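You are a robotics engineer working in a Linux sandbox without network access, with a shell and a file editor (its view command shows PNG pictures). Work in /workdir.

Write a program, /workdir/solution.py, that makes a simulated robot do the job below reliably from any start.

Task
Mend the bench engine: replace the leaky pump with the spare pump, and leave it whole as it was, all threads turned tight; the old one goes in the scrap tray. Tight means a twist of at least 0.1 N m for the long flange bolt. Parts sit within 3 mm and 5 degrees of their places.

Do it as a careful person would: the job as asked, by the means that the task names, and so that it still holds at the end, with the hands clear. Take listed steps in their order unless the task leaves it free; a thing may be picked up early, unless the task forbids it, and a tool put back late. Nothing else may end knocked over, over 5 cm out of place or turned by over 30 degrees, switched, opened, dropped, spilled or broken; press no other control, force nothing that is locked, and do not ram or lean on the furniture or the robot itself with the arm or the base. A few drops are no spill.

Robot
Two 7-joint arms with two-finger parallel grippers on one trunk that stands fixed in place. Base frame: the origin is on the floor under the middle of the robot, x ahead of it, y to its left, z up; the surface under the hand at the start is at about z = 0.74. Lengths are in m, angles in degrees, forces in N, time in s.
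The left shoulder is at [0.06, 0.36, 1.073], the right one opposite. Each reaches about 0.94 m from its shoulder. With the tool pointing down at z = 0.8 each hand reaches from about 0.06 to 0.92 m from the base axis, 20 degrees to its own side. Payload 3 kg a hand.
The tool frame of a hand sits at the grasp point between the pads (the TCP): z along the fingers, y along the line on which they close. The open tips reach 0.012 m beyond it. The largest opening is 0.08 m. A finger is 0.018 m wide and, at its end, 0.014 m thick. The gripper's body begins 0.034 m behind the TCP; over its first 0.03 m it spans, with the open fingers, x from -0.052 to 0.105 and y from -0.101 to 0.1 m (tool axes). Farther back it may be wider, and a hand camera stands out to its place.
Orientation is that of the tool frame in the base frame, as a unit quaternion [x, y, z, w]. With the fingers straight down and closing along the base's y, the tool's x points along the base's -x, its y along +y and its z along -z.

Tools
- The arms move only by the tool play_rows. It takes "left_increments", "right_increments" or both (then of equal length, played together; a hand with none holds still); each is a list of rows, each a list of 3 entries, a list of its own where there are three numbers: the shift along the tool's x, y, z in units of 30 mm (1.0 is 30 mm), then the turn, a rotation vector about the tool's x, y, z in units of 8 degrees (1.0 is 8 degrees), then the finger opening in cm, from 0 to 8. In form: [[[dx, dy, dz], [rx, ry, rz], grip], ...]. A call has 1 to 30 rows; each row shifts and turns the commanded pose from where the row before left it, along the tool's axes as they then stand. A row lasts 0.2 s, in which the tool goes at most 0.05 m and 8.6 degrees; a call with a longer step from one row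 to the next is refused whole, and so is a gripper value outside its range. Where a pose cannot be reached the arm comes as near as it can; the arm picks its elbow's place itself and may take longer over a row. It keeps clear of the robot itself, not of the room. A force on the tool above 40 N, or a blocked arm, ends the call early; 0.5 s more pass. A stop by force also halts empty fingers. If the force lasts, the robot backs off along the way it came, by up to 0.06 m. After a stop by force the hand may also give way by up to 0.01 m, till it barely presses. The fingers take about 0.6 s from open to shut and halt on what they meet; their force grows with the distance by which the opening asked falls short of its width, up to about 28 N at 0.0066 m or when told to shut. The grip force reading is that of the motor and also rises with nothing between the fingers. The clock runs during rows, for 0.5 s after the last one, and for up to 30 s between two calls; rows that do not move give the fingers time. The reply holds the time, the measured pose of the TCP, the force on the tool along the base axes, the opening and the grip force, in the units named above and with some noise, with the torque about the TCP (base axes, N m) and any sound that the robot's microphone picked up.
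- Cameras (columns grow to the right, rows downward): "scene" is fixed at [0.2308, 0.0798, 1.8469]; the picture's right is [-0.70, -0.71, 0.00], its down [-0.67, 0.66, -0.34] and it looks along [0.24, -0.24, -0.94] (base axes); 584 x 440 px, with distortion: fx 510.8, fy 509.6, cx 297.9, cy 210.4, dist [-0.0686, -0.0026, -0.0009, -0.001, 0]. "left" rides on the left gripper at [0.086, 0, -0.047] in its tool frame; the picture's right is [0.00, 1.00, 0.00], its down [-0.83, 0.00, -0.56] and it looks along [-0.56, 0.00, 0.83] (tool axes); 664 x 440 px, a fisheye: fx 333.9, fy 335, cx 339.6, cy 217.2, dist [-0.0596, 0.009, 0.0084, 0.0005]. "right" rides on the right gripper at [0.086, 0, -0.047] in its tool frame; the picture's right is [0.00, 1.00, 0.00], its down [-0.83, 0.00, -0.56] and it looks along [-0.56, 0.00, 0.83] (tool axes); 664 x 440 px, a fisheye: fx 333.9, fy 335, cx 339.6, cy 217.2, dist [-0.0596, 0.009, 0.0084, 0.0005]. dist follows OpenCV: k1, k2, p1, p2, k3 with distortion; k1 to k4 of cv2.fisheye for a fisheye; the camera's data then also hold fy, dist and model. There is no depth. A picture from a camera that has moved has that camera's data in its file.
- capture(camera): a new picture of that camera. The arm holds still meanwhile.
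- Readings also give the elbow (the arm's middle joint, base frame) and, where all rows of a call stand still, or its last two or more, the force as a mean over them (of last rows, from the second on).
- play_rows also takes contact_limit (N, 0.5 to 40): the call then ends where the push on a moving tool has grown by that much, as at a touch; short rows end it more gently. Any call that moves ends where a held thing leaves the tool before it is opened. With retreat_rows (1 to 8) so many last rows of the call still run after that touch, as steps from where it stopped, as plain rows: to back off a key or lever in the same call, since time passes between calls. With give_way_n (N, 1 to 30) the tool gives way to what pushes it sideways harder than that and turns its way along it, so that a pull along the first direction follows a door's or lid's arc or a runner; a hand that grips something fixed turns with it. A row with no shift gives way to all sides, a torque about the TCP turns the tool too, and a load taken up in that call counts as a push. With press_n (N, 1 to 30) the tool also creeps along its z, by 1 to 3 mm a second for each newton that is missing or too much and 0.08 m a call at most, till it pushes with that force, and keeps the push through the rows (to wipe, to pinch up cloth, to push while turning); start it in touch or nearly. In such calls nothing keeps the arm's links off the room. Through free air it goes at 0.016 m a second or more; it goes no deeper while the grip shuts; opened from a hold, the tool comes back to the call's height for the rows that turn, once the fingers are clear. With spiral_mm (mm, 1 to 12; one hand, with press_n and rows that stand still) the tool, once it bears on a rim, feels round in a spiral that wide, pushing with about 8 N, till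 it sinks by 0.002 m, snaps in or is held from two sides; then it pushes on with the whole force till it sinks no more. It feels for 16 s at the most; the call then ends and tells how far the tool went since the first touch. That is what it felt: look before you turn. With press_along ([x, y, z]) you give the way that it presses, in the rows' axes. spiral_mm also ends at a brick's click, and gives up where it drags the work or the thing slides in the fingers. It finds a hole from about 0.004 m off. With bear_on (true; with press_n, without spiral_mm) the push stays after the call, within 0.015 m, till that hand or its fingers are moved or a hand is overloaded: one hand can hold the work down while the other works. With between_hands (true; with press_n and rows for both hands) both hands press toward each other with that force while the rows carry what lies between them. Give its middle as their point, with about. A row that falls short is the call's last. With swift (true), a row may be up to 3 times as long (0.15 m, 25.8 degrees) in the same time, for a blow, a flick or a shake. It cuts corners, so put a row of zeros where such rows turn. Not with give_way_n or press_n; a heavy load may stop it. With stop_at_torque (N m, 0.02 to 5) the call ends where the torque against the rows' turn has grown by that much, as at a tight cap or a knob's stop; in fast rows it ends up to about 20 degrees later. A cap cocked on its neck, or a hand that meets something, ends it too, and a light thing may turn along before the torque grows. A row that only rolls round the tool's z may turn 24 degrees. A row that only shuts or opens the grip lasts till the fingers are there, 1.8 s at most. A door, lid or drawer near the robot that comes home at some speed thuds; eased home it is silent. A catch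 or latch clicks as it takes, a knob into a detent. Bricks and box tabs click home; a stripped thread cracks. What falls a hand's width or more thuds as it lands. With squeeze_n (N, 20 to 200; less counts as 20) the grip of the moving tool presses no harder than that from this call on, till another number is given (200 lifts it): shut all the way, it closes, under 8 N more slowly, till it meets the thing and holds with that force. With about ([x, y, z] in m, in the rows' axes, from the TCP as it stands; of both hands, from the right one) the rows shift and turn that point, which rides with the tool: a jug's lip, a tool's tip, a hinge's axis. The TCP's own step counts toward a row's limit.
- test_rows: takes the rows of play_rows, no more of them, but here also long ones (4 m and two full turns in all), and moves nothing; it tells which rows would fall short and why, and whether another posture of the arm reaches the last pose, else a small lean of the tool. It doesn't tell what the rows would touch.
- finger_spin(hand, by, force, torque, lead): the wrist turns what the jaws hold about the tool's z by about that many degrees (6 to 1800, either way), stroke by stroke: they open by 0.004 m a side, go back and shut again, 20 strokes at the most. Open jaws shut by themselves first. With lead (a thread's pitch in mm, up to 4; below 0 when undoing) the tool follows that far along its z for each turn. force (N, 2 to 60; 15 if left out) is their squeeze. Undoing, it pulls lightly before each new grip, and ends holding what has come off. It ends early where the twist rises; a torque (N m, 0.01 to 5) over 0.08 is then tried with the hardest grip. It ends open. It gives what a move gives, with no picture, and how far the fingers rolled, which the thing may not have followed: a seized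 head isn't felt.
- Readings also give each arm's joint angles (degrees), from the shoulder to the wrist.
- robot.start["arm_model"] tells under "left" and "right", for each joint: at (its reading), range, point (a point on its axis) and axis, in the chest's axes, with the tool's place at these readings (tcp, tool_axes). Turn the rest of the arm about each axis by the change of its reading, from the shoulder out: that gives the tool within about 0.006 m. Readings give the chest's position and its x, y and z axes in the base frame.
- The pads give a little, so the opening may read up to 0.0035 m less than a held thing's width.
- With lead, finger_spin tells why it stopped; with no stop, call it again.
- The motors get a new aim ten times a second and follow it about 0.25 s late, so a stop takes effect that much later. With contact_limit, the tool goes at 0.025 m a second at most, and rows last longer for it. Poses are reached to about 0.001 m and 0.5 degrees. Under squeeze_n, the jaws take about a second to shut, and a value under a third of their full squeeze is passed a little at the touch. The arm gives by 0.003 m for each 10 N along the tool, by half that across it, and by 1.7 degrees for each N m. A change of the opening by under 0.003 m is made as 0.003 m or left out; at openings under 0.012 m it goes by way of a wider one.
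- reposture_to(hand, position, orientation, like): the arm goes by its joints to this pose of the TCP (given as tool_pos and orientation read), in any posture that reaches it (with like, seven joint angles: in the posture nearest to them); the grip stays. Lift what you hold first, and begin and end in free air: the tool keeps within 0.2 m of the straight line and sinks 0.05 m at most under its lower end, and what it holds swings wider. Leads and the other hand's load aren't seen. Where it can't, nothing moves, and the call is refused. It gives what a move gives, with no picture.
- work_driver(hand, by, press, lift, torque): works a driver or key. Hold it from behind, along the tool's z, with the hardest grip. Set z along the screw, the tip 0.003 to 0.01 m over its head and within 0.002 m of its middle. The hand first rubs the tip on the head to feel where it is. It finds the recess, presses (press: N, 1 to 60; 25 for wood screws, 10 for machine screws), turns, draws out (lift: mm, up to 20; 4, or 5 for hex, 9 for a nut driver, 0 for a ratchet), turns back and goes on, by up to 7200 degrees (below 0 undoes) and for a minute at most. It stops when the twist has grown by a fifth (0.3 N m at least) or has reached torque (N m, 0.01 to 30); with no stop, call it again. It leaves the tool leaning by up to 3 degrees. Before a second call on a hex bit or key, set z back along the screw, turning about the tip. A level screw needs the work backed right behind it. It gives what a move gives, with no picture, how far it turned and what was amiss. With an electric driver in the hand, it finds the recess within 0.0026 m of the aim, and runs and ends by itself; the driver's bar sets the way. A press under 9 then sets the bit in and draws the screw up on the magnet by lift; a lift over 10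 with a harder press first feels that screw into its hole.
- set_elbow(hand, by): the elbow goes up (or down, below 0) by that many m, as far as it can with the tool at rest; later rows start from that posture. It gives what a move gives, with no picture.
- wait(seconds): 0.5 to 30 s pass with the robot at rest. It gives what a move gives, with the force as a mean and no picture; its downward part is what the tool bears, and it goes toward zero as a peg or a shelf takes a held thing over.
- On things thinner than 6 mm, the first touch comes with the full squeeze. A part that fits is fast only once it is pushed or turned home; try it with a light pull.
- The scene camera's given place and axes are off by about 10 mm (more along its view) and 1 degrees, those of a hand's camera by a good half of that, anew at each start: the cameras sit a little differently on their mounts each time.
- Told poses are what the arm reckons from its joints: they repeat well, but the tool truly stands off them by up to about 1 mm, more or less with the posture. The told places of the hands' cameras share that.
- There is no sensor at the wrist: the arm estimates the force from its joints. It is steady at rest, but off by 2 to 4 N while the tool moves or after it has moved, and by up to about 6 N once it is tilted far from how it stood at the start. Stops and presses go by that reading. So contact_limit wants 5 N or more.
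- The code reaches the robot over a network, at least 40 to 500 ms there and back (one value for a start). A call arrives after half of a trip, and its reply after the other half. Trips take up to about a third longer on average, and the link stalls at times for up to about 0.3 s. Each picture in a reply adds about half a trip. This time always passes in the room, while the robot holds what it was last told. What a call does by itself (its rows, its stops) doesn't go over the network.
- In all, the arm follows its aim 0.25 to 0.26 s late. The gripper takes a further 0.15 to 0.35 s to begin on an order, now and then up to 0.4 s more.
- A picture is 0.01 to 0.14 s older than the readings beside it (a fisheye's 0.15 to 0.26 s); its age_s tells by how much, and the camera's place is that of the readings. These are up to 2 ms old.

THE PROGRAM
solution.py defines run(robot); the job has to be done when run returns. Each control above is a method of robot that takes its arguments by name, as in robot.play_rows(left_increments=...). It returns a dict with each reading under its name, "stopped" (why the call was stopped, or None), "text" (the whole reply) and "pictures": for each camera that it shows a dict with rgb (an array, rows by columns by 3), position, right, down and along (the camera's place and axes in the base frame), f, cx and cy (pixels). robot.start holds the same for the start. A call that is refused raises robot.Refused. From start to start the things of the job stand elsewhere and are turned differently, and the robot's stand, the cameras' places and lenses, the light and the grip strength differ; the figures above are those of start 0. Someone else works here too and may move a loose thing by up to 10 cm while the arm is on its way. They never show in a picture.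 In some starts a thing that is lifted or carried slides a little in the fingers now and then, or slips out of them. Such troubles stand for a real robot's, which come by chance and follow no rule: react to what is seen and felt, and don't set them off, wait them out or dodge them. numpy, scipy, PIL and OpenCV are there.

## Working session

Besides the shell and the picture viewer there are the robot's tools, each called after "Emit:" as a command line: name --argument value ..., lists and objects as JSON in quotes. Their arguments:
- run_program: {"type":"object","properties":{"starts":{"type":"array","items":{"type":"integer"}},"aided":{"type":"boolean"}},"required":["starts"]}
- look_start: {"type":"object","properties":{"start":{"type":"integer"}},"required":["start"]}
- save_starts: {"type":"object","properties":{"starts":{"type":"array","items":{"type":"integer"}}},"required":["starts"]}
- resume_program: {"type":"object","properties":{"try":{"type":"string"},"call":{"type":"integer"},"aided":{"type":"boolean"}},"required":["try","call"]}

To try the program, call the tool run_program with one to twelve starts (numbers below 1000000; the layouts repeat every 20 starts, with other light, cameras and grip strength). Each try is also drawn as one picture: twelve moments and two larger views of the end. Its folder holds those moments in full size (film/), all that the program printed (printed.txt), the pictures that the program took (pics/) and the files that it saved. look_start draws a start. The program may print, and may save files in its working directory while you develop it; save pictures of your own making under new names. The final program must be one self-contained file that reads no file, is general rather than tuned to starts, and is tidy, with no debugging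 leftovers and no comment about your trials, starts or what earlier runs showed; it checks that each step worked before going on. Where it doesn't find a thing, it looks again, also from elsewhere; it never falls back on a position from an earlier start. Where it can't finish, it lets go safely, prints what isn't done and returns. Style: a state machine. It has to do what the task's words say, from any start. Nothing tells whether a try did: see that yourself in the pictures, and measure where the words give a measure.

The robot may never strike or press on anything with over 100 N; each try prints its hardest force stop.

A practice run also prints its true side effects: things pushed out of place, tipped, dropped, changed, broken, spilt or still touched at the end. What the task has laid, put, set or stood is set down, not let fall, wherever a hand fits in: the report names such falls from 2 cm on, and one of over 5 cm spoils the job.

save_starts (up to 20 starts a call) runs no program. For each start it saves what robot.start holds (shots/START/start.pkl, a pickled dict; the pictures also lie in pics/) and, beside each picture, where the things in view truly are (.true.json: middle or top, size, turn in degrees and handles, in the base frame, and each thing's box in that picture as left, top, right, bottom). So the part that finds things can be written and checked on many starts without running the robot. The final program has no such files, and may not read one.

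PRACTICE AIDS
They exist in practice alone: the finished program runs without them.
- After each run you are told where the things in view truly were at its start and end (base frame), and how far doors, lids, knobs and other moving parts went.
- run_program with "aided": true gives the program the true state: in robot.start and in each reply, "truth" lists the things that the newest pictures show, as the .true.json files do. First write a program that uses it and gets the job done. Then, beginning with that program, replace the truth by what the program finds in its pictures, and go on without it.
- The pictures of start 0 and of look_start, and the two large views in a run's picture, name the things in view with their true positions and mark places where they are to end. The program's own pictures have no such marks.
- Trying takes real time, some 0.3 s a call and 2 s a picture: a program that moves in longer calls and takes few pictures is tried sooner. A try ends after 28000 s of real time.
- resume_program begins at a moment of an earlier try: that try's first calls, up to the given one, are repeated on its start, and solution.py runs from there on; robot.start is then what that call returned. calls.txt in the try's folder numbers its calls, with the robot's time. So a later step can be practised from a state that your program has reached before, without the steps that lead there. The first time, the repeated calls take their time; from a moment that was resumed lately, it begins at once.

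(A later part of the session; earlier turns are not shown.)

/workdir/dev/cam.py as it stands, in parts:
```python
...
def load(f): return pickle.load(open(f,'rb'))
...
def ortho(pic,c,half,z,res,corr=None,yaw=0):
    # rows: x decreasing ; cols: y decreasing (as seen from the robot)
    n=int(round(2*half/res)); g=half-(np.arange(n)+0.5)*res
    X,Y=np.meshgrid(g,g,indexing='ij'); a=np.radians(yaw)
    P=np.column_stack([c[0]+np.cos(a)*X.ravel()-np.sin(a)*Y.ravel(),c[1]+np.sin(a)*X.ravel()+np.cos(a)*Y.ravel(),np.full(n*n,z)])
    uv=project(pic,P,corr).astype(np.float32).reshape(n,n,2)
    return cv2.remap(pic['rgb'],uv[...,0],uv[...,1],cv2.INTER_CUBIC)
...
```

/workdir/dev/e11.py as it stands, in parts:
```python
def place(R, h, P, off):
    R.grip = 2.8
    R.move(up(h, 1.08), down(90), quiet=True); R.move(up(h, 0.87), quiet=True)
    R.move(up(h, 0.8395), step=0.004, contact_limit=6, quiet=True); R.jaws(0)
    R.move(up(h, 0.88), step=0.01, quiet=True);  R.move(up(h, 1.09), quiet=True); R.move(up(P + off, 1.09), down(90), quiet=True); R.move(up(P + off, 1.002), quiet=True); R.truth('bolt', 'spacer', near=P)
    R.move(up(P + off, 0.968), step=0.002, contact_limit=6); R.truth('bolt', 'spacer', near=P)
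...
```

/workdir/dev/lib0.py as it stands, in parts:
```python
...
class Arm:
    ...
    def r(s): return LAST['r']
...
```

Emit:
run_program --starts '[7,26,28,30,32,36,38,39,41,43,47,54]' --aided true

```text
start 7: the program ran to its end; ended at 77 s after 52 calls; force stops 0; side effects: none; picture: runs/015_start7/film.png
truly, at the start (base frame, m): spare pump middle [0.629, -0.504, 0.808], turned 55.0 degrees; spacer middle [0.564, -0.085, 0.945], turned -90.0 degrees; spacer middle [0.564, -0.235, 0.945], turned -90.0 degrees; spacer middle [0.714, -0.16, 0.945], turned -90.0 degrees; long flange bolt middle [0.564, -0.085, 0.939], turned -90.0 degrees; long flange bolt middle [0.564, -0.235, 0.939], turned -90.0 degrees; long flange bolt middle [0.714, -0.16, 0.939], turned -90.0 degrees; leaky pump middle [0.63, -0.16, 0.963], turned -90.0 degrees; swap scrap top [0.655, 0.125, 0.756], turned -90.0 degrees; bench engine middle [0.66, -0.16, 0.846], turned -90.0 degrees
truly, at the end (base frame, m): spare pump middle [0.63, -0.503, 0.808], turned 55.0 degrees; spacer middle [0.564, -0.085, 0.945], turned -90.0 degrees; spacer middle [0.564, -0.235, 0.945], turned -90.0 degrees; spacer middle [0.714, -0.16, 0.945], turned -90.0 degrees; long flange bolt middle [0.564, -0.085, 0.939], turned -90.0 degrees; long flange bolt middle [0.564, -0.235, 0.939], turned -90.0 degrees; long flange bolt middle [0.714, -0.16, 0.939], turned -90.0 degrees; leaky pump middle [0.63, -0.16, 0.963], turned -90.0 degrees; swap scrap top [0.655, 0.125, 0.756], turned -90.0 degrees; bench engine middle [0.66, -0.16, 0.846], turned -90.0 degrees; folded orange t-shirt middle [0.743, -0.571, 0.57], turned -179.0 degrees; engine board middle [0.655, -0.16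, 0.766], turned -90.0 degrees; folded orange t-shirt middle [0.749, -0.565, 0.551], turned 179.0 degrees; mat middle [0.745, -0.48, 0.535], turned -180.0 degrees; dish middle [0.66, -0.285, 0.561], turned -180.0 degrees
done 76.7 True

start 26: the program ran to its end; ended at 73 s after 52 calls; force stops 0; side effects: none; picture: runs/015_start26/film.png
truly, at the start (base frame, m): spare pump middle [0.612, -0.513, 0.808], turned -170.0 degrees; spacer middle [0.514, -0.035, 0.945], turned -90.0 degrees; spacer middle [0.514, -0.185, 0.945], turned -90.0 degrees; spacer middle [0.664, -0.11, 0.945], turned -90.0 degrees; long flange bolt middle [0.514, -0.035, 0.939], turned -90.0 degrees; long flange bolt middle [0.514, -0.185, 0.939], turned -90.0 degrees; long flange bolt middle [0.664, -0.11, 0.939], turned -90.0 degrees; leaky pump middle [0.58, -0.11, 0.963], turned -90.0 degrees; swap scrap top [0.605, 0.175, 0.756], turned -90.0 degrees; bench engine middle [0.61, -0.11, 0.846], turned -90.0 degrees; engine board middle [0.605, -0.11, 0.766], turned -90.0 degrees
truly, at the end (base frame, m): spare pump middle [0.614, -0.512, 0.808], turned -170.0 degrees; spacer middle [0.514, -0.035, 0.945], turned -90.0 degrees; spacer middle [0.514, -0.185, 0.945], turned -90.0 degrees; spacer middle [0.664, -0.11, 0.945], turned -90.0 degrees; long flange bolt middle [0.514, -0.035, 0.939], turned -90.0 degrees; long flange bolt middle [0.514, -0.185, 0.939], turned -90.0 degrees; long flange bolt middle [0.664, -0.11, 0.939], turned -90.0 degrees; leaky pump middle [0.58, -0.11, 0.963], turned -90.0 degrees; swap scrap top [0.605, 0.175, 0.756], turned -90.0 degrees; bench engine middle [0.61, -0.11, 0.846], turned -90.0 degrees; engine board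 middle [0.605, -0.11, 0.766], turned -90.0 degrees
done 72.3 True

start 28: the program ran to its end; ended at 73 s after 52 calls; force stops 0; side effects: none; picture: runs/015_start28/film.png
truly, at the start (base frame, m): spare pump middle [0.523, -0.454, 0.808], turned 123.0 degrees; spacer middle [0.464, -0.035, 0.945], turned -90.0 degrees; spacer middle [0.464, -0.185, 0.945], turned -90.0 degrees; spacer middle [0.614, -0.11, 0.945], turned -90.0 degrees; long flange bolt middle [0.464, -0.035, 0.939], turned -90.0 degrees; long flange bolt middle [0.464, -0.185, 0.939], turned -90.0 degrees; long flange bolt middle [0.614, -0.11, 0.939], turned -90.0 degrees; leaky pump middle [0.53, -0.11, 0.963], turned -90.0 degrees; swap scrap top [0.555, 0.175, 0.756], turned -90.0 degrees
truly, at the end (base frame, m): spare pump middle [0.522, -0.455, 0.808], turned 123.0 degrees; spacer middle [0.464, -0.035, 0.945], turned -90.0 degrees; spacer middle [0.464, -0.185, 0.945], turned -90.0 degrees; spacer middle [0.614, -0.11, 0.945], turned -90.0 degrees; long flange bolt middle [0.464, -0.035, 0.939], turned -90.0 degrees; long flange bolt middle [0.464, -0.185, 0.939], turned -90.0 degrees; long flange bolt middle [0.614, -0.11, 0.939], turned -90.0 degrees; leaky pump middle [0.53, -0.11, 0.963], turned -90.0 degrees; swap scrap top [0.555, 0.175, 0.756], turned -90.0 degrees; bench engine middle [0.56, -0.11, 0.846], turned -90.0 degrees; engine board middle [0.555, -0.11, 0.766], turned -90.0 degrees
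done 72.4 True

start 30: the program ran to its end; ended at 76 s after 52 calls; force stops 0; side effects: none; picture: runs/015_start30/film.png
truly, at the start (base frame, m): spare pump middle [0.527, -0.366, 0.808], turned 103.0 degrees; spacer middle [0.464, 0.015, 0.945], turned -90.0 degrees; spacer middle [0.464, -0.135, 0.945], turned -90.0 degrees; spacer middle [0.614, -0.06, 0.945], turned -90.0 degrees; long flange bolt middle [0.464, 0.015, 0.939], turned -90.0 degrees; long flange bolt middle [0.464, -0.135, 0.939], turned -90.0 degrees; long flange bolt middle [0.614, -0.06, 0.939], turned -90.0 degrees; leaky pump middle [0.53, -0.06, 0.963], turned -90.0 degrees; swap scrap top [0.555, 0.225, 0.756], turned -90.0 degrees; bench engine middle [0.56, -0.06, 0.846], turned -90.0 degrees
truly, at the end (base frame, m): spare pump middle [0.529, -0.367, 0.808], turned 103.0 degrees; spacer middle [0.464, 0.015, 0.945], turned -90.0 degrees; spacer middle [0.464, -0.135, 0.945], turned -90.0 degrees; spacer middle [0.614, -0.06, 0.945], turned -90.0 degrees; long flange bolt middle [0.464, 0.015, 0.939], turned -90.0 degrees; long flange bolt middle [0.464, -0.135, 0.939], turned -90.0 degrees; long flange bolt middle [0.614, -0.06, 0.939], turned -90.0 degrees; leaky pump middle [0.53, -0.06, 0.963], turned -90.0 degrees; swap scrap top [0.555, 0.225, 0.756], turned -90.0 degrees; bench engine middle [0.56, -0.06, 0.846], turned -90.0 degrees; engine board middle [0.555, -0.06, 0.766], turned -90.0 degrees
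done 75.2 True

start 32: the program ran to its end; ended at 64 s after 52 calls; force stops 0; side effects: none; picture: runs/015_start32/film.png
truly, at the start (base frame, m): spare pump middle [0.508, -0.29, 0.808], turned -13.0 degrees; spacer middle [0.464, 0.115, 0.945], turned -90.0 degrees; spacer middle [0.464, -0.035, 0.945], turned -90.0 degrees; spacer middle [0.614, 0.04, 0.945], turned -90.0 degrees; long flange bolt middle [0.464, 0.115, 0.939], turned -90.0 degrees; long flange bolt middle [0.464, -0.035, 0.939], turned -90.0 degrees; long flange bolt middle [0.614, 0.04, 0.939], turned -90.0 degrees; leaky pump middle [0.53, 0.04, 0.963], turned -90.0 degrees; swap scrap top [0.555, 0.325, 0.756], turned -90.0 degrees; bench engine middle [0.56, 0.04, 0.846], turned -90.0 degrees
truly, at the end (base frame, m): spare pump middle [0.509, -0.29, 0.808], turned -13.0 degrees; spacer middle [0.464, 0.115, 0.945], turned -90.0 degrees; spacer middle [0.464, -0.035, 0.945], turned -90.0 degrees; spacer middle [0.614, 0.04, 0.945], turned -90.0 degrees; long flange bolt middle [0.464, 0.115, 0.939], turned -90.0 degrees; long flange bolt middle [0.464, -0.035, 0.939], turned -90.0 degrees; long flange bolt middle [0.614, 0.04, 0.939], turned -90.0 degrees; leaky pump middle [0.53, 0.04, 0.963], turned -90.0 degrees; swap scrap top [0.555, 0.325, 0.756], turned -90.0 degrees; bench engine middle [0.56, 0.04, 0.846], turned -90.0 degrees; engine board middle [0.555, 0.04, 0.766], turned -90.0 degrees
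done 64.1 True

start 36: the program ran to its end; ended at 66 s after 52 calls; force stops 0; side effects: none; picture: runs/015_start36/film.png
truly, at the start (base frame, m): spare pump middle [0.523, -0.318, 0.808], turned -4.0 degrees; spacer middle [0.414, 0.065, 0.945], turned -90.0 degrees; spacer middle [0.414, -0.085, 0.945], turned -90.0 degrees; spacer middle [0.564, -0.01, 0.945], turned -90.0 degrees; long flange bolt middle [0.414, 0.065, 0.939], turned -90.0 degrees; long flange bolt middle [0.414, -0.085, 0.939], turned -90.0 degrees; long flange bolt middle [0.564, -0.01, 0.939], turned -90.0 degrees; leaky pump middle [0.48, -0.01, 0.963], turned -90.0 degrees; swap scrap top [0.505, 0.275, 0.756], turned -90.0 degrees; bench engine middle [0.51, -0.01, 0.846], turned -90.0 degrees; scrap tray middle [0.505, 0.275, 0.767], turned -90.0 degrees; engine board middle [0.505, -0.01, 0.766], turned -90.0 degrees
truly, at the end (base frame, m): spare pump middle [0.522, -0.318, 0.808], turned -4.0 degrees; spacer middle [0.414, 0.065, 0.945], turned -90.0 degrees; spacer middle [0.414, -0.085, 0.945], turned -90.0 degrees; spacer middle [0.564, -0.01, 0.945], turned -90.0 degrees; long flange bolt middle [0.414, 0.065, 0.939], turned -90.0 degrees; long flange bolt middle [0.414, -0.085, 0.939], turned -90.0 degrees; long flange bolt middle [0.564, -0.01, 0.939], turned -90.0 degrees; leaky pump middle [0.48, -0.01, 0.963], turned -90.0 degrees; swap scrap top [0.505, 0.275, 0.756], turned -90.0 degrees; bench engine middle [0.51, -0.01, 0.846], turned -90.0 degrees; engine board middle [0.505, -0.01, 0.766], turned -90.0 degrees
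done 65.6 True

start 38: the program ran to its end; ended at 87 s after 52 calls; force stops 0; side effects: none; picture: runs/015_start38/film.png
truly, at the start (base frame, m): spare pump middle [0.536, -0.381, 0.808], turned -102.0 degrees; spacer middle [0.464, 0.015, 0.945], turned -90.0 degrees; spacer middle [0.464, -0.135, 0.945], turned -90.0 degrees; spacer middle [0.614, -0.06, 0.945], turned -90.0 degrees; long flange bolt middle [0.464, 0.015, 0.939], turned -90.0 degrees; long flange bolt middle [0.464, -0.135, 0.939], turned -90.0 degrees; long flange bolt middle [0.614, -0.06, 0.939], turned -90.0 degrees; leaky pump middle [0.53, -0.06, 0.963], turned -90.0 degrees; swap scrap top [0.555, 0.225, 0.756], turned -90.0 degrees; bench engine middle [0.56, -0.06, 0.846], turned -90.0 degrees; scrap tray middle [0.555, 0.225, 0.767], turned -90.0 degrees
truly, at the end (base frame, m): spare pump middle [0.534, -0.382, 0.808], turned -102.0 degrees; spacer middle [0.464, 0.015, 0.945], turned -90.0 degrees; spacer middle [0.464, -0.135, 0.945], turned -90.0 degrees; spacer middle [0.614, -0.06, 0.945], turned -90.0 degrees; long flange bolt middle [0.464, 0.015, 0.939], turned -90.0 degrees; long flange bolt middle [0.464, -0.135, 0.939], turned -90.0 degrees; long flange bolt middle [0.614, -0.06, 0.939], turned -90.0 degrees; leaky pump middle [0.53, -0.06, 0.963], turned -90.0 degrees; swap scrap top [0.555, 0.225, 0.756], turned -90.0 degrees; bench engine middle [0.56, -0.06, 0.846], turned -90.0 degrees; engine board middle [0.555, -0.06, 0.766], turned -90.0 degrees; pump change leaflet middle [0.862, -0.096, 0.873], turned -99.0 degrees
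done 86.1 True

start 39: the program ran to its end; ended at 72 s after 52 calls; force stops 0; side effects: none; picture: runs/015_start39/film.png
truly, at the start (base frame, m): spare pump middle [0.58, -0.351, 0.808], turned -153.0 degrees; spacer middle [0.464, 0.065, 0.945], turned -90.0 degrees; spacer middle [0.464, -0.085, 0.945], turned -90.0 degrees; spacer middle [0.614, -0.01, 0.945], turned -90.0 degrees; long flange bolt middle [0.464, 0.065, 0.939], turned -90.0 degrees; long flange bolt middle [0.464, -0.085, 0.939], turned -90.0 degrees; long flange bolt middle [0.614, -0.01, 0.939], turned -90.0 degrees; leaky pump middle [0.53, -0.01, 0.963], turned -90.0 degrees; swap scrap top [0.555, 0.275, 0.756], turned -90.0 degrees; bench engine middle [0.56, -0.01, 0.846], turned -90.0 degrees; scrap tray middle [0.555, 0.275, 0.767], turned -90.0 degrees
truly, at the end (base frame, m): spare pump middle [0.58, -0.352, 0.808], turned -153.0 degrees; spacer middle [0.464, 0.065, 0.945], turned -90.0 degrees; spacer middle [0.464, -0.085, 0.945], turned -90.0 degrees; spacer middle [0.614, -0.01, 0.945], turned -90.0 degrees; long flange bolt middle [0.464, 0.065, 0.939], turned -90.0 degrees; long flange bolt middle [0.464, -0.085, 0.939], turned -90.0 degrees; long flange bolt middle [0.614, -0.01, 0.939], turned -90.0 degrees; leaky pump middle [0.53, -0.01, 0.963], turned -90.0 degrees; swap scrap top [0.555, 0.275, 0.756], turned -90.0 degrees; bench engine middle [0.56, -0.01, 0.846], turned -90.0 degrees; engine board middle [0.555, -0.01, 0.766], turned -90.0 degrees; pump change leaflet middle [0.855, -0.037, 0.873], turned -89.0 degrees
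done 71.9 True

start 41: the program ran to its end; ended at 58 s after 44 calls; force stops 0; side effects: none; picture: runs/015_start41/film.png
truly, at the start (base frame, m): spare pump middle [0.601, -0.208, 0.808], turned -54.0 degrees; spacer middle [0.464, 0.215, 0.945], turned -90.0 degrees; spacer middle [0.464, 0.065, 0.945], turned -90.0 degrees; spacer middle [0.614, 0.14, 0.945], turned -90.0 degrees; long flange bolt middle [0.464, 0.215, 0.939], turned -90.0 degrees; long flange bolt middle [0.464, 0.065, 0.939], turned -90.0 degrees; long flange bolt middle [0.614, 0.14, 0.939], turned -90.0 degrees; leaky pump middle [0.53, 0.14, 0.963], turned -90.0 degrees; swap scrap top [0.555, 0.425, 0.756], turned -90.0 degrees; scrap tray middle [0.555, 0.425, 0.767], turned -90.0 degrees; bench engine middle [0.56, 0.14, 0.846], turned -90.0 degrees
truly, at the end (base frame, m): spare pump middle [0.597, -0.208, 0.808], turned -54.0 degrees; spacer middle [0.464, 0.215, 0.945], turned -90.0 degrees; spacer middle [0.464, 0.065, 0.945], turned -90.0 degrees; spacer middle [0.614, 0.14, 0.945], turned -90.0 degrees; long flange bolt middle [0.464, 0.215, 0.939], turned -90.0 degrees; long flange bolt middle [0.464, 0.065, 0.939], turned -90.0 degrees; long flange bolt middle [0.614, 0.14, 0.939], turned -90.0 degrees; leaky pump middle [0.53, 0.14, 0.963], turned -90.0 degrees; swap scrap top [0.555, 0.425, 0.756], turned -90.0 degrees; bench engine middle [0.56, 0.14, 0.846], turned -90.0 degrees; engine board middle [0.555, 0.14, 0.766], turned -90.0 degrees
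[33|50] move [ 0.5871 -0.2174  0.92  ] p[ 0.5865 -0.2176  0.8925] e[-0.1 -0.2 36.1] F[-0.9  1.4 -0.2] Mz -0.28 w 0.0 g 17.9 q7 -20.0 ['stopped in row 6 (right hand): the held thing left the tool; the commanded pose is now the measured one']
SLIP 1 0 stopped in row 6 (right hand): the held thing left the tool; the commanded pose is now the measured one [ 0.5865 -0.2176  0.8925]
done 57.9 True

start 43: the program ran to its end; ended at 82 s after 52 calls; force stops 0; side effects: none; picture: runs/015_start43/film.png
truly, at the start (base frame, m): spare pump middle [0.613, -0.451, 0.808], turned -150.0 degrees; spacer middle [0.514, 0.015, 0.945], turned -90.0 degrees; spacer middle [0.514, -0.135, 0.945], turned -90.0 degrees; spacer middle [0.664, -0.06, 0.945], turned -90.0 degrees; long flange bolt middle [0.514, 0.015, 0.939], turned -90.0 degrees; long flange bolt middle [0.514, -0.135, 0.939], turned -90.0 degrees; long flange bolt middle [0.664, -0.06, 0.939], turned -90.0 degrees; leaky pump middle [0.58, -0.06, 0.963], turned -90.0 degrees; swap scrap top [0.605, 0.225, 0.756], turned -90.0 degrees; scrap tray middle [0.605, 0.225, 0.767], turned -90.0 degrees; bench engine middle [0.61, -0.06, 0.846], turned -90.0 degrees
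truly, at the end (base frame, m): spare pump middle [0.614, -0.452, 0.808], turned -150.0 degrees; spacer middle [0.514, 0.015, 0.945], turned -90.0 degrees; spacer middle [0.514, -0.135, 0.945], turned -90.0 degrees; spacer middle [0.664, -0.06, 0.945], turned -90.0 degrees; long flange bolt middle [0.514, 0.015, 0.939], turned -90.0 degrees; long flange bolt middle [0.514, -0.135, 0.939], turned -90.0 degrees; long flange bolt middle [0.664, -0.06, 0.939], turned -90.0 degrees; leaky pump middle [0.58, -0.06, 0.963], turned -90.0 degrees; swap scrap top [0.605, 0.225, 0.756], turned -90.0 degrees; bench engine middle [0.61, -0.06, 0.846], turned -90.0 degrees; engine board middle [0.605, -0.06, 0.766], turned -90.0 degrees
done 81.3 True

start 47: the program ran to its end; ended at 85 s after 52 calls; force stops 0; side effects: none; picture: runs/015_start47/film.png
truly, at the start (base frame, m): spare pump middle [0.629, -0.504, 0.808], turned 55.0 degrees; spacer middle [0.564, -0.085, 0.945], turned -90.0 degrees; spacer middle [0.564, -0.235, 0.945], turned -90.0 degrees; spacer middle [0.714, -0.16, 0.945], turned -90.0 degrees; long flange bolt middle [0.564, -0.085, 0.939], turned -90.0 degrees; long flange bolt middle [0.564, -0.235, 0.939], turned -90.0 degrees; long flange bolt middle [0.714, -0.16, 0.939], turned -90.0 degrees; leaky pump middle [0.63, -0.16, 0.963], turned -90.0 degrees; swap scrap top [0.655, 0.125, 0.756], turned -90.0 degrees; scrap tray middle [0.655, 0.125, 0.767], turned -90.0 degrees; bench engine middle [0.66, -0.16, 0.846], turned -90.0 degrees
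truly, at the end (base frame, m): spare pump middle [0.629, -0.504, 0.808], turned 55.0 degrees; spacer middle [0.564, -0.085, 0.945], turned -90.0 degrees; spacer middle [0.564, -0.235, 0.945], turned -90.0 degrees; spacer middle [0.714, -0.16, 0.945], turned -90.0 degrees; long flange bolt middle [0.564, -0.085, 0.939], turned -90.0 degrees; long flange bolt middle [0.564, -0.235, 0.939], turned -90.0 degrees; long flange bolt middle [0.714, -0.16, 0.939], turned -90.0 degrees; leaky pump middle [0.63, -0.16, 0.963], turned -90.0 degrees; swap scrap top [0.655, 0.125, 0.756], turned -90.0 degrees; bench engine middle [0.66, -0.16, 0.846], turned -90.0 degrees; engine board middle [0.655, -0.16, 0.766], turned -90.0 degrees
0 4 t 26 [0.017 0.    0.04 ] tilt 0 w 0.0441 Fz -16.7 g 41.9
done 84.3 True

start 54: the program ran to its end; ended at 81 s after 52 calls; force stops 0; side effects: none; picture: runs/015_start54/film.png
truly, at the start (base frame, m): spare pump middle [0.503, -0.225, 0.808], turned -99.0 degrees; spacer middle [0.414, 0.165, 0.945], turned -90.0 degrees; spacer middle [0.414, 0.015, 0.945], turned -90.0 degrees; spacer middle [0.564, 0.09, 0.945], turned -90.0 degrees; long flange bolt middle [0.414, 0.165, 0.939], turned -90.0 degrees; long flange bolt middle [0.564, 0.09, 0.939], turned -90.0 degrees; leaky pump middle [0.48, 0.09, 0.963], turned -90.0 degrees; swap scrap top [0.505, 0.375, 0.756], turned -90.0 degrees; scrap tray middle [0.505, 0.375, 0.767], turned -90.0 degrees; bench engine middle [0.51, 0.09, 0.846], turned -90.0 degrees
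truly, at the end (base frame, m): spare pump middle [0.503, -0.227, 0.808], turned -99.0 degrees; spacer middle [0.414, 0.165, 0.945], turned -90.0 degrees; spacer middle [0.414, 0.015, 0.945], turned -90.0 degrees; spacer middle [0.564, 0.09, 0.945], turned -90.0 degrees; long flange bolt middle [0.414, 0.165, 0.939], turned -90.0 degrees; long flange bolt middle [0.564, 0.09, 0.939], turned -90.0 degrees; leaky pump middle [0.48, 0.09, 0.963], turned -90.0 degrees; swap scrap top [0.505, 0.375, 0.756], turned -90.0 degrees; bench engine middle [0.51, 0.09, 0.846], turned -90.0 degrees; engine board middle [0.505, 0.09, 0.766], turned -90.0 degrees; pump change leaflet middle [0.819, 0.056, 0.873], turned -92.0 degrees
done 81.0 True
```

```bash
cd /workdir/dev; cat > t5.py <<'EOF'
from cam import *
import glob
def get(tr, name):
    for o in tr or []:
        if o['name'] == name: return o
def axis(o):
    a = np.radians(o['yaw'] + 90); return np.array([o['centre'][0] - 0.016 * np.cos(a), o['centre'][1] - 0.016 * np.sin(a), 0])
rows=[]
for k in [1,2,3,4,5,7,9,11,13,14,15,17]:
    st=load(f'../shots/{k}/start.pkl'); row=[]
    s=load(f'../runs/014_start{k}/v0.pkl'); S=axis(get(s['truth'],'leaky pump'))
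    for cam in ['left','right']:
        row.append(ortho(st['pictures'][cam],S+[0.006,0,0],0.05,1.0205,0.0008))
    for v in ['v0','v1','v2','v3']:
        s=load(f'../runs/014_start{k}/{v}.pkl')
        row.append(ortho(s['pic'],S+[0.006,0,0],0.05,1.0205,0.0008))
    sp=get(load(f'../runs/014_start{k}/v5.pkl')['truth'],'spare pump')
    for v in ['v0','v4','v5','v6']:
        s=load(f'../runs/014_start{k}/{v}.pkl')
        row.append(ortho(s['pic'],axis(sp),0.05,0.865,0.0008,yaw=sp['yaw']+90))
    rows.append(np.hstack(row))
cv2.imwrite('/tmp/m1.png',np.vstack(rows)[...,::-1])
EOF
python3 t5.py
```

```text
(no output)
```

View /tmp/m1.png

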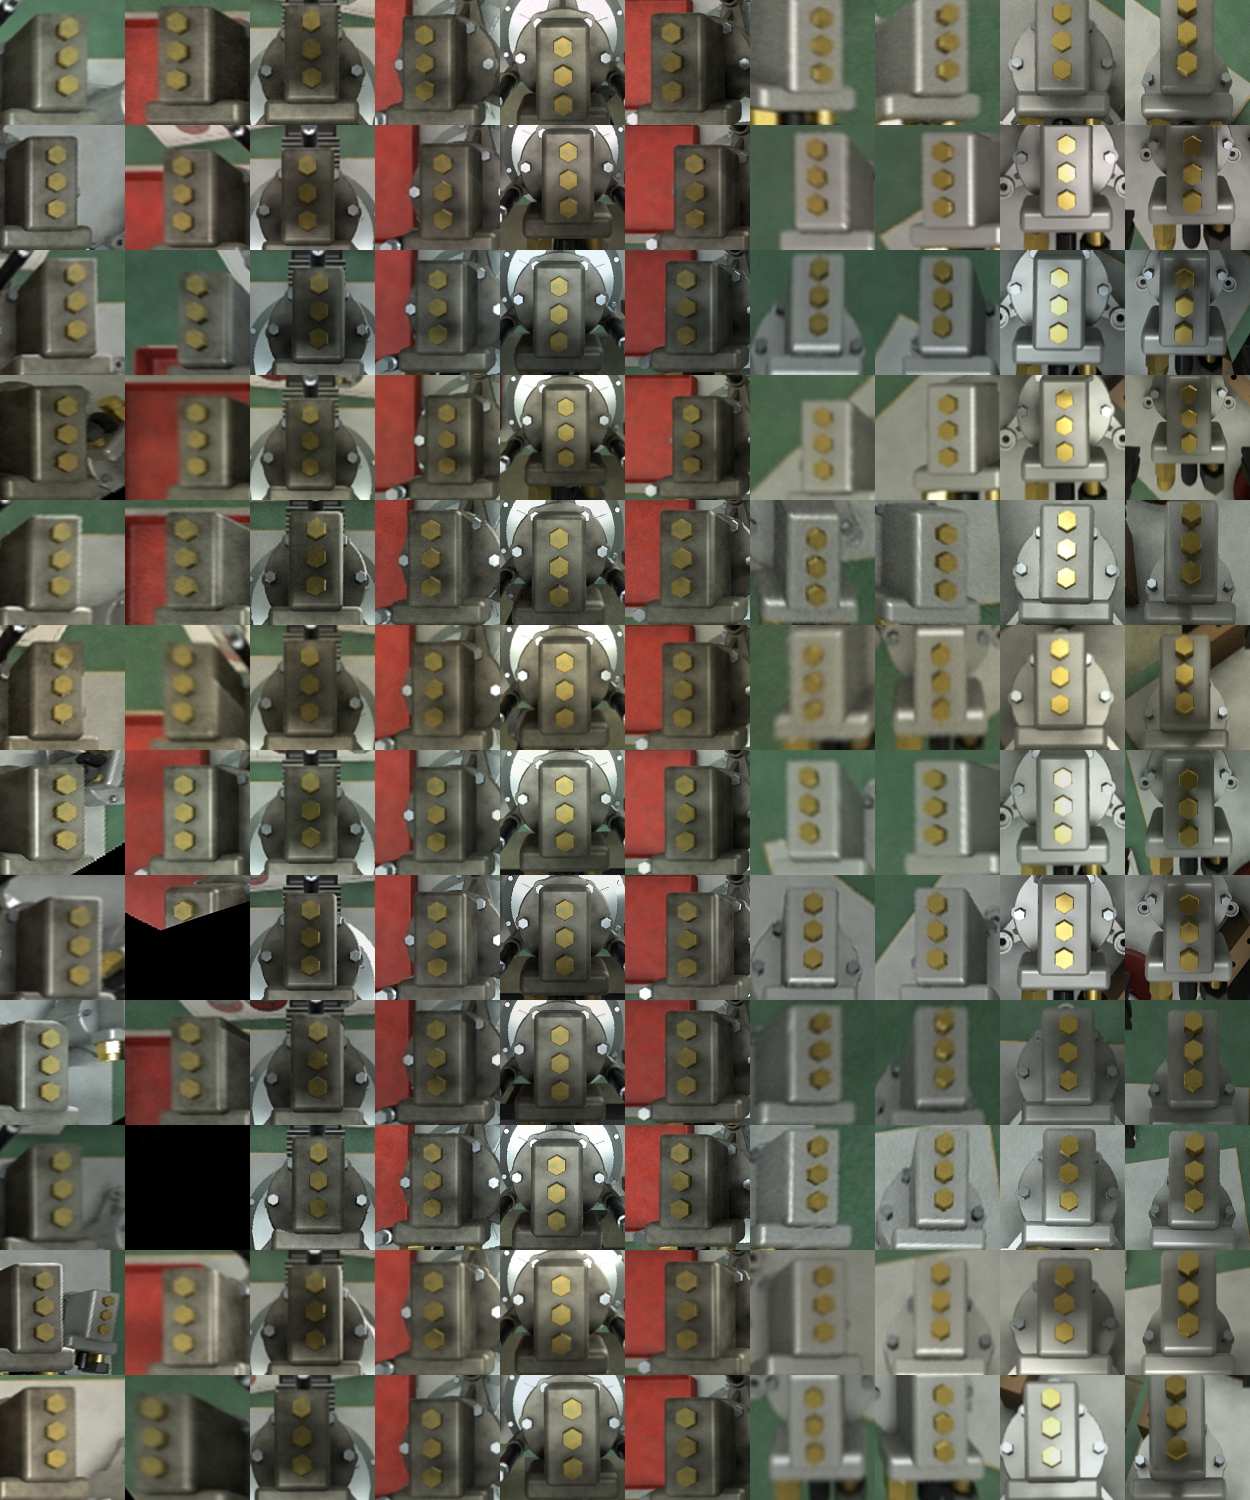

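```bash
mkdir -p /workdir/src; cd /workdir/src; cat > p1_vision.py <<'EOF'
import cv2
import numpy as np
from scipy.optimize import least_squares
from scipy.spatial.transform import Rotation


def heading(deg):
    """Level unit vector."""
    return np.array([np.cos(np.radians(deg)), np.sin(np.radians(deg))])


def at(xy, z):
    return np.array([xy[0], xy[1], z], float)


def wrap(deg, period=360.0):
    return (deg + period / 2) % period - period / 2


class Picture:
    """A picture of a hand camera; mount is the camera's shift and turn off its told place."""

    def __init__(self, data, mount=np.zeros(6)):
        self.data = data
        self.rgb = data['rgb']
        u, _, vt = np.linalg.svd(np.column_stack([data['right'], data['down'], data['along']]))
        self.told_axes = u @ vt
        self.mount = mount

    def pose(self):
        axes = self.told_axes @ Rotation.from_rotvec(self.mount[3:]).as_matrix()
        return np.array(self.data['position']) + self.told_axes @ self.mount[:3], axes

    def project(self, points):
        eye, axes = self.pose()
        d, q = self.data, (np.asarray(points) - eye) @ axes
        radial = np.hypot(q[..., 0], q[..., 1]) + 1e-12
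        angle = np.minimum(np.arctan2(radial, q[..., 2]), 1.5)
        scale = angle * np.polyval([*d['dist'][::-1], 1.0], angle ** 2) / radial
        return np.stack([d['cx'] + d['f'] * scale * q[..., 0], d['cy'] + d['fy'] * scale * q[..., 1]], -1)

    def plan(self, image, centre, half, step, turn=0.0):
        """The image laid onto the level plane through centre, and the place of each cell."""
        ticks = np.arange(-round(half / step), round(half / step) + 1) * step
        places = (np.asarray(centre) + ticks[:, None, None] * at(heading(turn), 0)
                  + ticks[None, :, None] * at(heading(turn + 90), 0))
        uv = self.project(places).astype(np.float32)
        return cv2.remap(image, uv[..., 0], uv[..., 1], cv2.INTER_LINEAR), places

    def logs(self):
        return np.log(cv2.GaussianBlur(self.rgb.astype(np.float32), (0, 0), 0.7) + 8)

    def brass(self):
        logs = self.logs()
        return np.minimum(logs[..., 0], logs[..., 1]) - logs[..., 2]

    def dark(self):
        return -self.logs()[..., 0]

    def red(self):
        logs = self.logs()
        return logs[..., 0] - np.maximum(logs[..., 1], logs[..., 2])


def ring_kernel(inner, outer):
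    reach = int(np.ceil(outer))
    radius = np.hypot(*np.mgrid[-reach:reach + 1, -reach:reach + 1])
    kernel = ((radius >= inner) & (radius <= outer)).astype(np.float32)
    return kernel / kernel.sum()


def spot_contrast(plan, radius):
    """By how much a disc of that radius (in cells) outdoes the highest quarter of its rim."""
    rim = ring_kernel(1.25 * radius, 1.75 * radius)
    a, b = np.mgrid[:len(rim), :len(rim)] - len(rim) // 2
    quarters = [rim * side for side in (a >= abs(b), -a >= abs(b), b >= abs(a), -b >= abs(a))]
    around = np.max([cv2.filter2D(plan, -1, (q / q.sum()).astype(np.float32)) for q in quarters], 0)
    return cv2.filter2D(plan, -1, ring_kernel(0, 0.75 * radius)) - around


def spot_middle(picture, image, guess, radius):
    """The middle of the round spot near guess, or None if there is no clean one."""
    step = radius / 20
    plan, places = picture.plan(image, guess, 2.2 * radius, step)
    off = np.linalg.norm(places - guess, axis=-1)
    inside, rim = np.median(plan[off < 0.6 * radius]), np.median(plan[abs(off - 1.6 * radius) < 0.2 * radius])
    mask = cv2.morphologyEx((plan > (inside + rim) / 2).astype(np.uint8), cv2.MORPH_OPEN, np.ones((5, 5)))
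    _, labels = cv2.connectedComponents(mask)
    core = labels[(off < 0.6 * radius) & (labels > 0)]
    if not len(core):
        return None
    cells = places[labels == np.bincount(core).argmax()]
    area = len(cells) * step ** 2 / (np.pi * radius ** 2)
    spread = np.sqrt(np.linalg.eigvalsh(np.cov(cells[:, :2].T)))
    return cells.mean(0) if 0.45 < area < 1.9 and spread[1] < 1.5 * spread[0] else None


def find_row(picture, image, centre, half, pitch, radius, least):
    """Three like spots in a row within half of centre, on its level: their middles, or None."""
    step = radius / 4
    plan, places = picture.plan(image, centre, half + pitch + 2 * radius, step)
    contrast = spot_contrast(plan, radius / step)
    margin = int(round(pitch / step))
    size = len(contrast) - 2 * margin
    best = (least, None, None)
    for angle in range(0, 180, 3):
        i, j = np.round(heading(angle) * pitch / step).astype(int)
        score = np.min([contrast[margin + k * i:, margin + k * j:][:size, :size] for k in (-1, 0, 1)], 0)
        cell = np.unravel_index(score.argmax(), score.shape)
        if score[cell] > best[0]:
            best = (score[cell], places[cell[0] + margin, cell[1] + margin], angle)
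    if best[1] is None:
        return None
    spots = [spot_middle(picture, image, best[1] + k * pitch * at(heading(best[2]), 0), radius) for k in (-1, 0, 1)]
    find_row.score = best[0]
    return None if any(s is None for s in spots) else np.array(spots)
EOF
cd ../dev; cat > t6.py <<'EOF'
import sys,pickle,time; sys.path.insert(0,'../src')
from p1_vision import *
np.set_printoptions(suppress=True,precision=4,linewidth=170)
def load(f): return pickle.load(open(f,'rb'))
def get(tr, name):
    for o in tr or []:
        if o['name'] == name: return o
def axis(o):
    a = np.radians(o['yaw'] + 90); return np.array([o['centre'][0] - 0.016 * np.cos(a), o['centre'][1] - 0.016 * np.sin(a), 0])
if __name__=='__main__':
  for k in range(20):
    st=load(f'../shots/{k}/start.pkl'); import json
    tr=sum([json.load(open(f'../shots/{k}/pics/000_{c}.true.json'))['things'] for c in ['left','right','scene']],[])
    S=axis(get(tr,'leaky pump')); out=[]
    t=time.time()
    for c in ['left','right']:
        p=Picture(st['pictures'][c]); r=find_row(p,p.brass(),at([0.52,0],1.0205),0.3,0.022,0.0068,0.05)
        out.append(None if r is None else ((r.mean(0)-S)[:2].round(3).tolist(),round(float(find_row.score),2)))
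    print(k,out,round(time.time()-t,2))
EOF
python3 t6.py
```

```text
0 [([0.008, -0.017], 0.14), ([0.007, 0.002], 0.21)] 0.09
1 [([0.01, -0.003], 0.23), ([0.014, 0.007], 0.19)] 0.09
2 [([0.01, 0.005], 0.25), ([0.0, 0.003], 0.21)] 0.08
3 [([0.014, -0.01], 0.22), ([0.005, -0.008], 0.21)] 0.08
4 [([0.009, -0.003], 0.19), ([0.004, -0.008], 0.19)] 0.08
5 [([0.008, 0.002], 0.21), ([0.009, 0.001], 0.18)] 0.08
6 [([0.006, 0.005], 0.24), ([0.001, -0.014], 0.19)] 0.09
7 [([0.008, 0.001], 0.25), ([0.008, 0.003], 0.19)] 0.08
8 [([0.01, 0.015], 0.22), ([0.01, -0.004], 0.26)] 0.08
9 [([0.006, -0.002], 0.21), ([0.006, 0.002], 0.24)] 0.08
10 [None, ([0.0, -0.006], 0.19)] 0.08
11 [([-0.001, -0.013], 0.19), None] 0.08
12 [None, None] 0.08
13 [([0.004, 0.011], 0.26), ([0.007, -0.003], 0.2)] 0.09
14 [([0.004, 0.001], 0.25), None] 0.08
15 [([0.01, 0.015], 0.2), ([0.004, 0.003], 0.21)] 0.09
16 [([0.0, -0.009], 0.16), None] 0.09
17 [([0.011, 0.006], 0.25), ([0.005, 0.026], 0.14)] 0.08
18 [([0.006, -0.002], 0.23), ([0.005, -0.01], 0.22)] 0.08
19 [None, ([0.006, -0.012], 0.22)] 0.09
```

```bash
cd /workdir/dev; cat > t7.py <<'EOF'
from t6 import *
import json
ims=[]
for k in [10,12,19,17]:
    st=load(f'../shots/{k}/start.pkl')
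    tr=sum([json.load(open(f'../shots/{k}/pics/000_{c}.true.json'))['things'] for c in ['left','right','scene']],[])
    S=axis(get(tr,'leaky pump')); row=[]
    for c in ['left','right']:
        p=Picture(st['pictures'][c]); pl,_=p.plan(p.brass(),at(S,1.0205),0.06,0.0006); rgb,_=p.plan(p.rgb,at(S,1.0205),0.06,0.0006)
        row+=[rgb,np.repeat(np.clip(pl*255,0,255).astype(np.uint8)[...,None],3,2)]
        print(k,c,np.percentile(pl,[5,50,95,99]).round(2), rgb.reshape(-1,3)[np.argsort(pl.ravel())[-300:]].mean(0))
    ims.append(np.hstack(row))
cv2.imwrite('/tmp/m1.png',np.vstack(ims)[...,::-1])
EOF
python3 t7.py
```

```text
10 left [-0.02  0.    0.21  0.49] [92.0767 82.36   42.75  ]
10 right [0.   0.15 0.34 0.51] [140.9567 121.06    66.94  ]
12 left [0.   0.11 0.39 0.54] [142.3367 120.74    63.3267]
12 right [0.   0.   0.17 0.21] [83.41 38.79 29.02]
19 left [-0.03  0.06  0.34  0.54] [78.9467 67.2867 33.0767]
19 right [0.05 0.13 0.46 0.55] [93.5867 79.99   39.89  ]
17 left [0.03 0.13 0.49 0.57] [102.4667  85.0633  41.4367]
17 right [-0.07  0.13  0.37  0.48] [121.4067 109.66    62.6533]
```

View /tmp/m1.png

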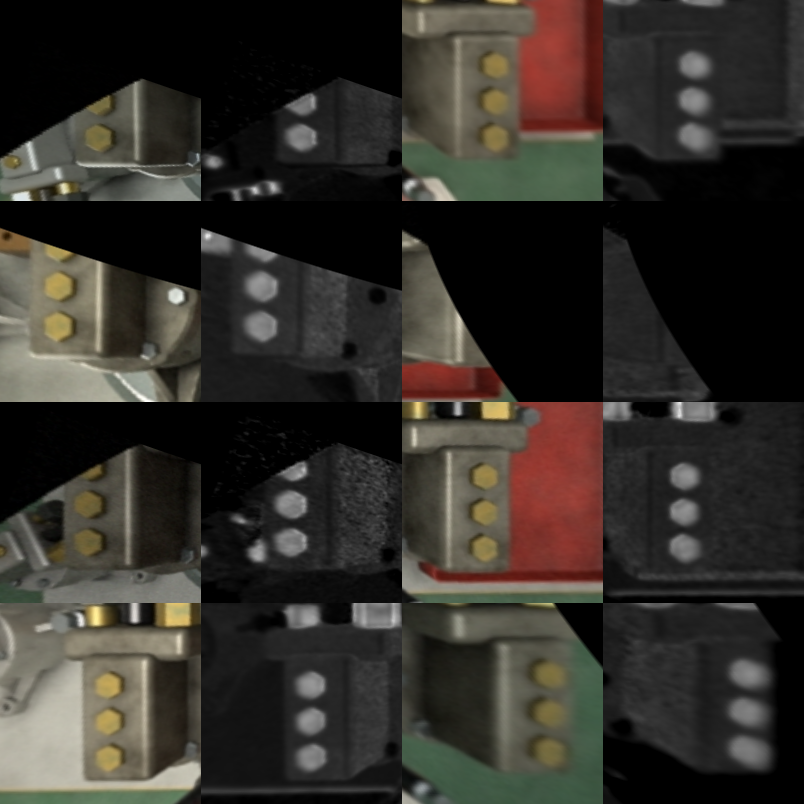

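```bash
cd /workdir/dev; cat > t8.py <<'EOF'
from t6 import *
PR=0.0077
def row_pts(x,pitch,u=None):
    return x[:3]+np.outer([-pitch,0,pitch],at(heading(x[3]),0))
def order(r,ang): return r if (r[2]-r[0])[:2]@heading(ang)>0 else r[::-1]
mounts={}
for k in [1,2,3,4,5,7,9,11,13,14,15,17]:
    D=f'../runs/014_start{k}/'; V={v:load(D+v+'.pkl') for v in ['v0','v1','v2','v3','v4','v5','v6']}
    S=axis(get(V['v0']['truth'],'leaky pump')); sp=get(V['v5']['truth'],'spare pump')
    obs=[]
    for v in ['v0','v1','v2','v3']:
        p=Picture(V[v]['pic']); r=find_row(p,p.brass(),at(S,1.0205),0.04,0.022,PR,0.08)
        if r is None: print(k,v,'no plugs'); continue
        obs.append((p,0,p.project(order(r,0)),v,find_row.score))
    for v in ['v0','v1','v2','v4','v5']:
        p=Picture(V[v]['pic']); r=find_row(p,p.dark(),at(S+[-0.084,-0.215,0],0.792),0.04,0.045,0.005,0.1)
        if r is None: continue
        obs.append((p,1,p.project(order(r,90)),v,find_row.score))
    x0=np.r_[np.zeros(6),S[0]+0.006,S[1],1.0205,0,S[0]-0.084,S[1]-0.215,0.792,90,0.022]
    def res(x):
        out=[]
        for p,j,uv,_,_ in obs:
            p.mount=x[:6]; out.append((p.project(row_pts(x[6+4*j:10+4*j],[x[14],0.045][j]))-uv).ravel())
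        return np.concatenate(out+[x[:3]/0.006*0.3,x[3:6]/0.01*0.3,[(x[8]-1.0205)/0.003*0.3,(x[12]-0.792)/0.003*0.3]])
    r=least_squares(res,x0,x_scale=[0.01]*9+[1]+[0.01]*3+[1,0.01],loss='soft_l1',f_scale=0.5); d=r.x-x0; mounts[k]=r.x[:6]
    print(k,'pump',(d[6:9]*1000).round(1),d[9].round(2),'rack',(d[10:13]*1000).round(1),d[13].round(2),'pitch',r.x[14].round(5),'rms',r.fun[:-8].std().round(2),'max',abs(r.fun[:-8]).max().round(1),[(v,round(float(s),2)) for _,j,_,v,s in obs if j==1])
    out=[]
    for v in ['v0','v4','v5','v6']:
        p=Picture(V[v]['pic'],r.x[:6]); q=find_row(p,p.brass(),at(S+[0.05,-0.33,0],0.865),0.2,r.x[14],PR,0.05)
        if q is None: out.append(None); continue
        a=sp['yaw']+90; q=order(q,a); e=(q.mean(0)-axis(sp))[:2]
        out.append((round(e@heading(a)*1000,1),round(e@heading(a+90)*1000,1),round(wrap(np.degrees(np.arctan2(*(q[2]-q[0])[1::-1]))-a),1),round(float(find_row.score),2)))
    print('     spare',str(out).replace('np.float64',''))
pickle.dump(mounts,open('mounts014.pkl','wb'))
EOF
python3 t8.py
```

```text
1 pump [ 0.   0.  -0.1] 0.12 rack [ 0.3 -0.  -1.5] 0.07 pitch 0.02199 rms 0.17 max 0.5 [('v0', 0.92), ('v1', 1.06), ('v2', 0.85), ('v4', 1.33), ('v5', 1.22)]
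     spare [((6.6), (0.0), (-0.6), 0.36), ((6.3), (-1.1), (-0.6), 0.41), ((6.4), (-0.3), (-0.3), 0.51), None]
2 pump [ 0.8 -0.3 -0.6] -0.04 rack [ 1.  -0.5 -1.6] -0.05 pitch 0.02206 rms 0.17 max 0.6 [('v0', 0.92), ('v2', 0.87), ('v4', 1.47), ('v5', 1.19)]
     spare [((6.9), (1.1), (-0.1), 0.37), ((6.8), (1.5), (-0.1), 0.48), None, ((6.5), (0.8), (-0.1), 0.52)]
3 pump [-0.  -0.7  0.1] -0.07 rack [-1.  -0.6 -0.1] -0.1 pitch 0.02204 rms 0.21 max 0.6 [('v0', 0.97), ('v1', 0.88), ('v2', 0.91), ('v4', 1.56), ('v5', 0.86)]
     spare [((7.9), (-1.5), (-0.5), 0.37), ((7.2), (-1.3), (-0.6), 0.46), ((6.5), (-1.7), (-2.1), 0.25), ((6.4), (-0.9), (-0.6), 0.52)]
4 pump [ 0.9 -0.7 -0.1] -0.22 rack [ 0.9 -0.4 -1.7] -0.24 pitch 0.02195 rms 0.22 max 0.6 [('v0', 0.61), ('v1', 0.64), ('v2', 0.62), ('v4', 1.03), ('v5', 0.91)]
     spare [((5.7), (0.4), (-0.2), 0.39), ((6.6), (1.2), (-0.0), 0.52), ((6.1), (0.8), (-0.1), 0.47), ((6.8), (0.8), (-0.1), 0.52)]
5 pump [ 0.   0.3 -0.9] 0.02 rack [-0.  -0.2 -1.1] -0.13 pitch 0.02222 rms 0.18 max 0.4 [('v0', 1.02), ('v1', 1.12), ('v2', 0.97), ('v4', 1.4), ('v5', 0.8)]
     spare [((5.3), (-0.4), (-0.5), 0.4), ((5.1), (-1.0), (-0.5), 0.49), None, ((6.7), (-0.4), (-0.5), 0.41)]
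7 pump [-0.   0.3  1.1] 0.06 rack [ 0.4  0.6 -0.9] -0.06 pitch 0.02184 rms 0.2 max 0.7 [('v0', 0.65), ('v1', 0.79), ('v2', 0.64), ('v4', 1.16), ('v5', 0.69)]
     spare [((6.0), (-0.5), (0.2), 0.33), ((5.3), (-0.5), (0.1), 0.41), ((6.7), (0.1), (0.3), 0.42), ((7.1), (0.1), (0.2), 0.42)]
9 pump [ 0.5 -0.2 -0.2] -0.06 rack [ 0.5  0.1 -0.8] -0.11 pitch 0.0221 rms 0.15 max 0.5 [('v0', 0.9), ('v1', 0.98), ('v2', 0.88), ('v4', 1.43), ('v5', 0.99)]
     spare [((7.3), (1.2), (-0.0), 0.39), ((7.0), (2.4), (-0.3), 0.46), None, ((6.1), (1.1), (-0.1), 0.53)]
11 pump [-0.1  0.2 -0.7] 0.05 rack [ 0.   0.1 -1.3] -0.04 pitch 0.02198 rms 0.21 max 0.5 [('v0', 1.14), ('v1', 0.77), ('v2', 1.14), ('v4', 1.56), ('v5', 1.2)]
     spare [((5.6), (0.3), (-0.2), 0.47), ((5.9), (-0.1), (-0.2), 0.5), ((5.5), (0.3), (-0.3), 0.39), ((5.3), (0.6), (-0.2), 0.47)]
13 pump [ 0.6 -0.9 -1.3] -0.09 rack [ 0.2 -1.1 -2.3] -0.12 pitch 0.02213 rms 0.15 max 0.5 [('v0', 0.95), ('v1', 1.0), ('v2', 0.9), ('v4', 1.38)]
     spare [((5.9), (-1.8), (-0.1), 0.4), None, ((5.4), (-1.9), (0.0), 0.54), ((5.3), (-2.0), (-0.1), 0.44)]
14 pump [ 0.1 -0.   0.1] 0.09 rack [ 1.1 -0.1 -1.7] 0.01 pitch 0.02193 rms 0.13 max 0.4 [('v0', 1.18), ('v1', 1.2), ('v2', 1.11), ('v4', 1.61)]
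     spare [((7.1), (-0.0), (-0.2), 0.44), ((7.0), (-0.3), (-0.3), 0.5), ((6.5), (-0.6), (-0.3), 0.55), ((6.8), (-0.6), (-0.3), 0.43)]
15 pump [-0.4 -0.5 -1.2] 0.0 rack [-0.9 -0.9 -0.7] -0.11 pitch 0.0222 rms 0.19 max 0.6 [('v0', 0.67), ('v2', 0.69), ('v4', 1.25)]
     spare [((5.6), (-1.6), (-0.3), 0.44), ((5.8), (-0.8), (-0.3), 0.46), ((5.0), (0.0), (-0.4), 0.52), None]
17 pump [-0.2  0.   0.8] 0.05 rack [ 0.1  0.1 -0.6] -0.04 pitch 0.02188 rms 0.16 max 0.5 [('v0', 0.8), ('v2', 0.62), ('v4', 1.22), ('v5', 0.79)]
     spare [((6.0), (-0.1), (0.4), 0.37), ((6.3), (-0.4), (0.2), 0.52), None, None]
```

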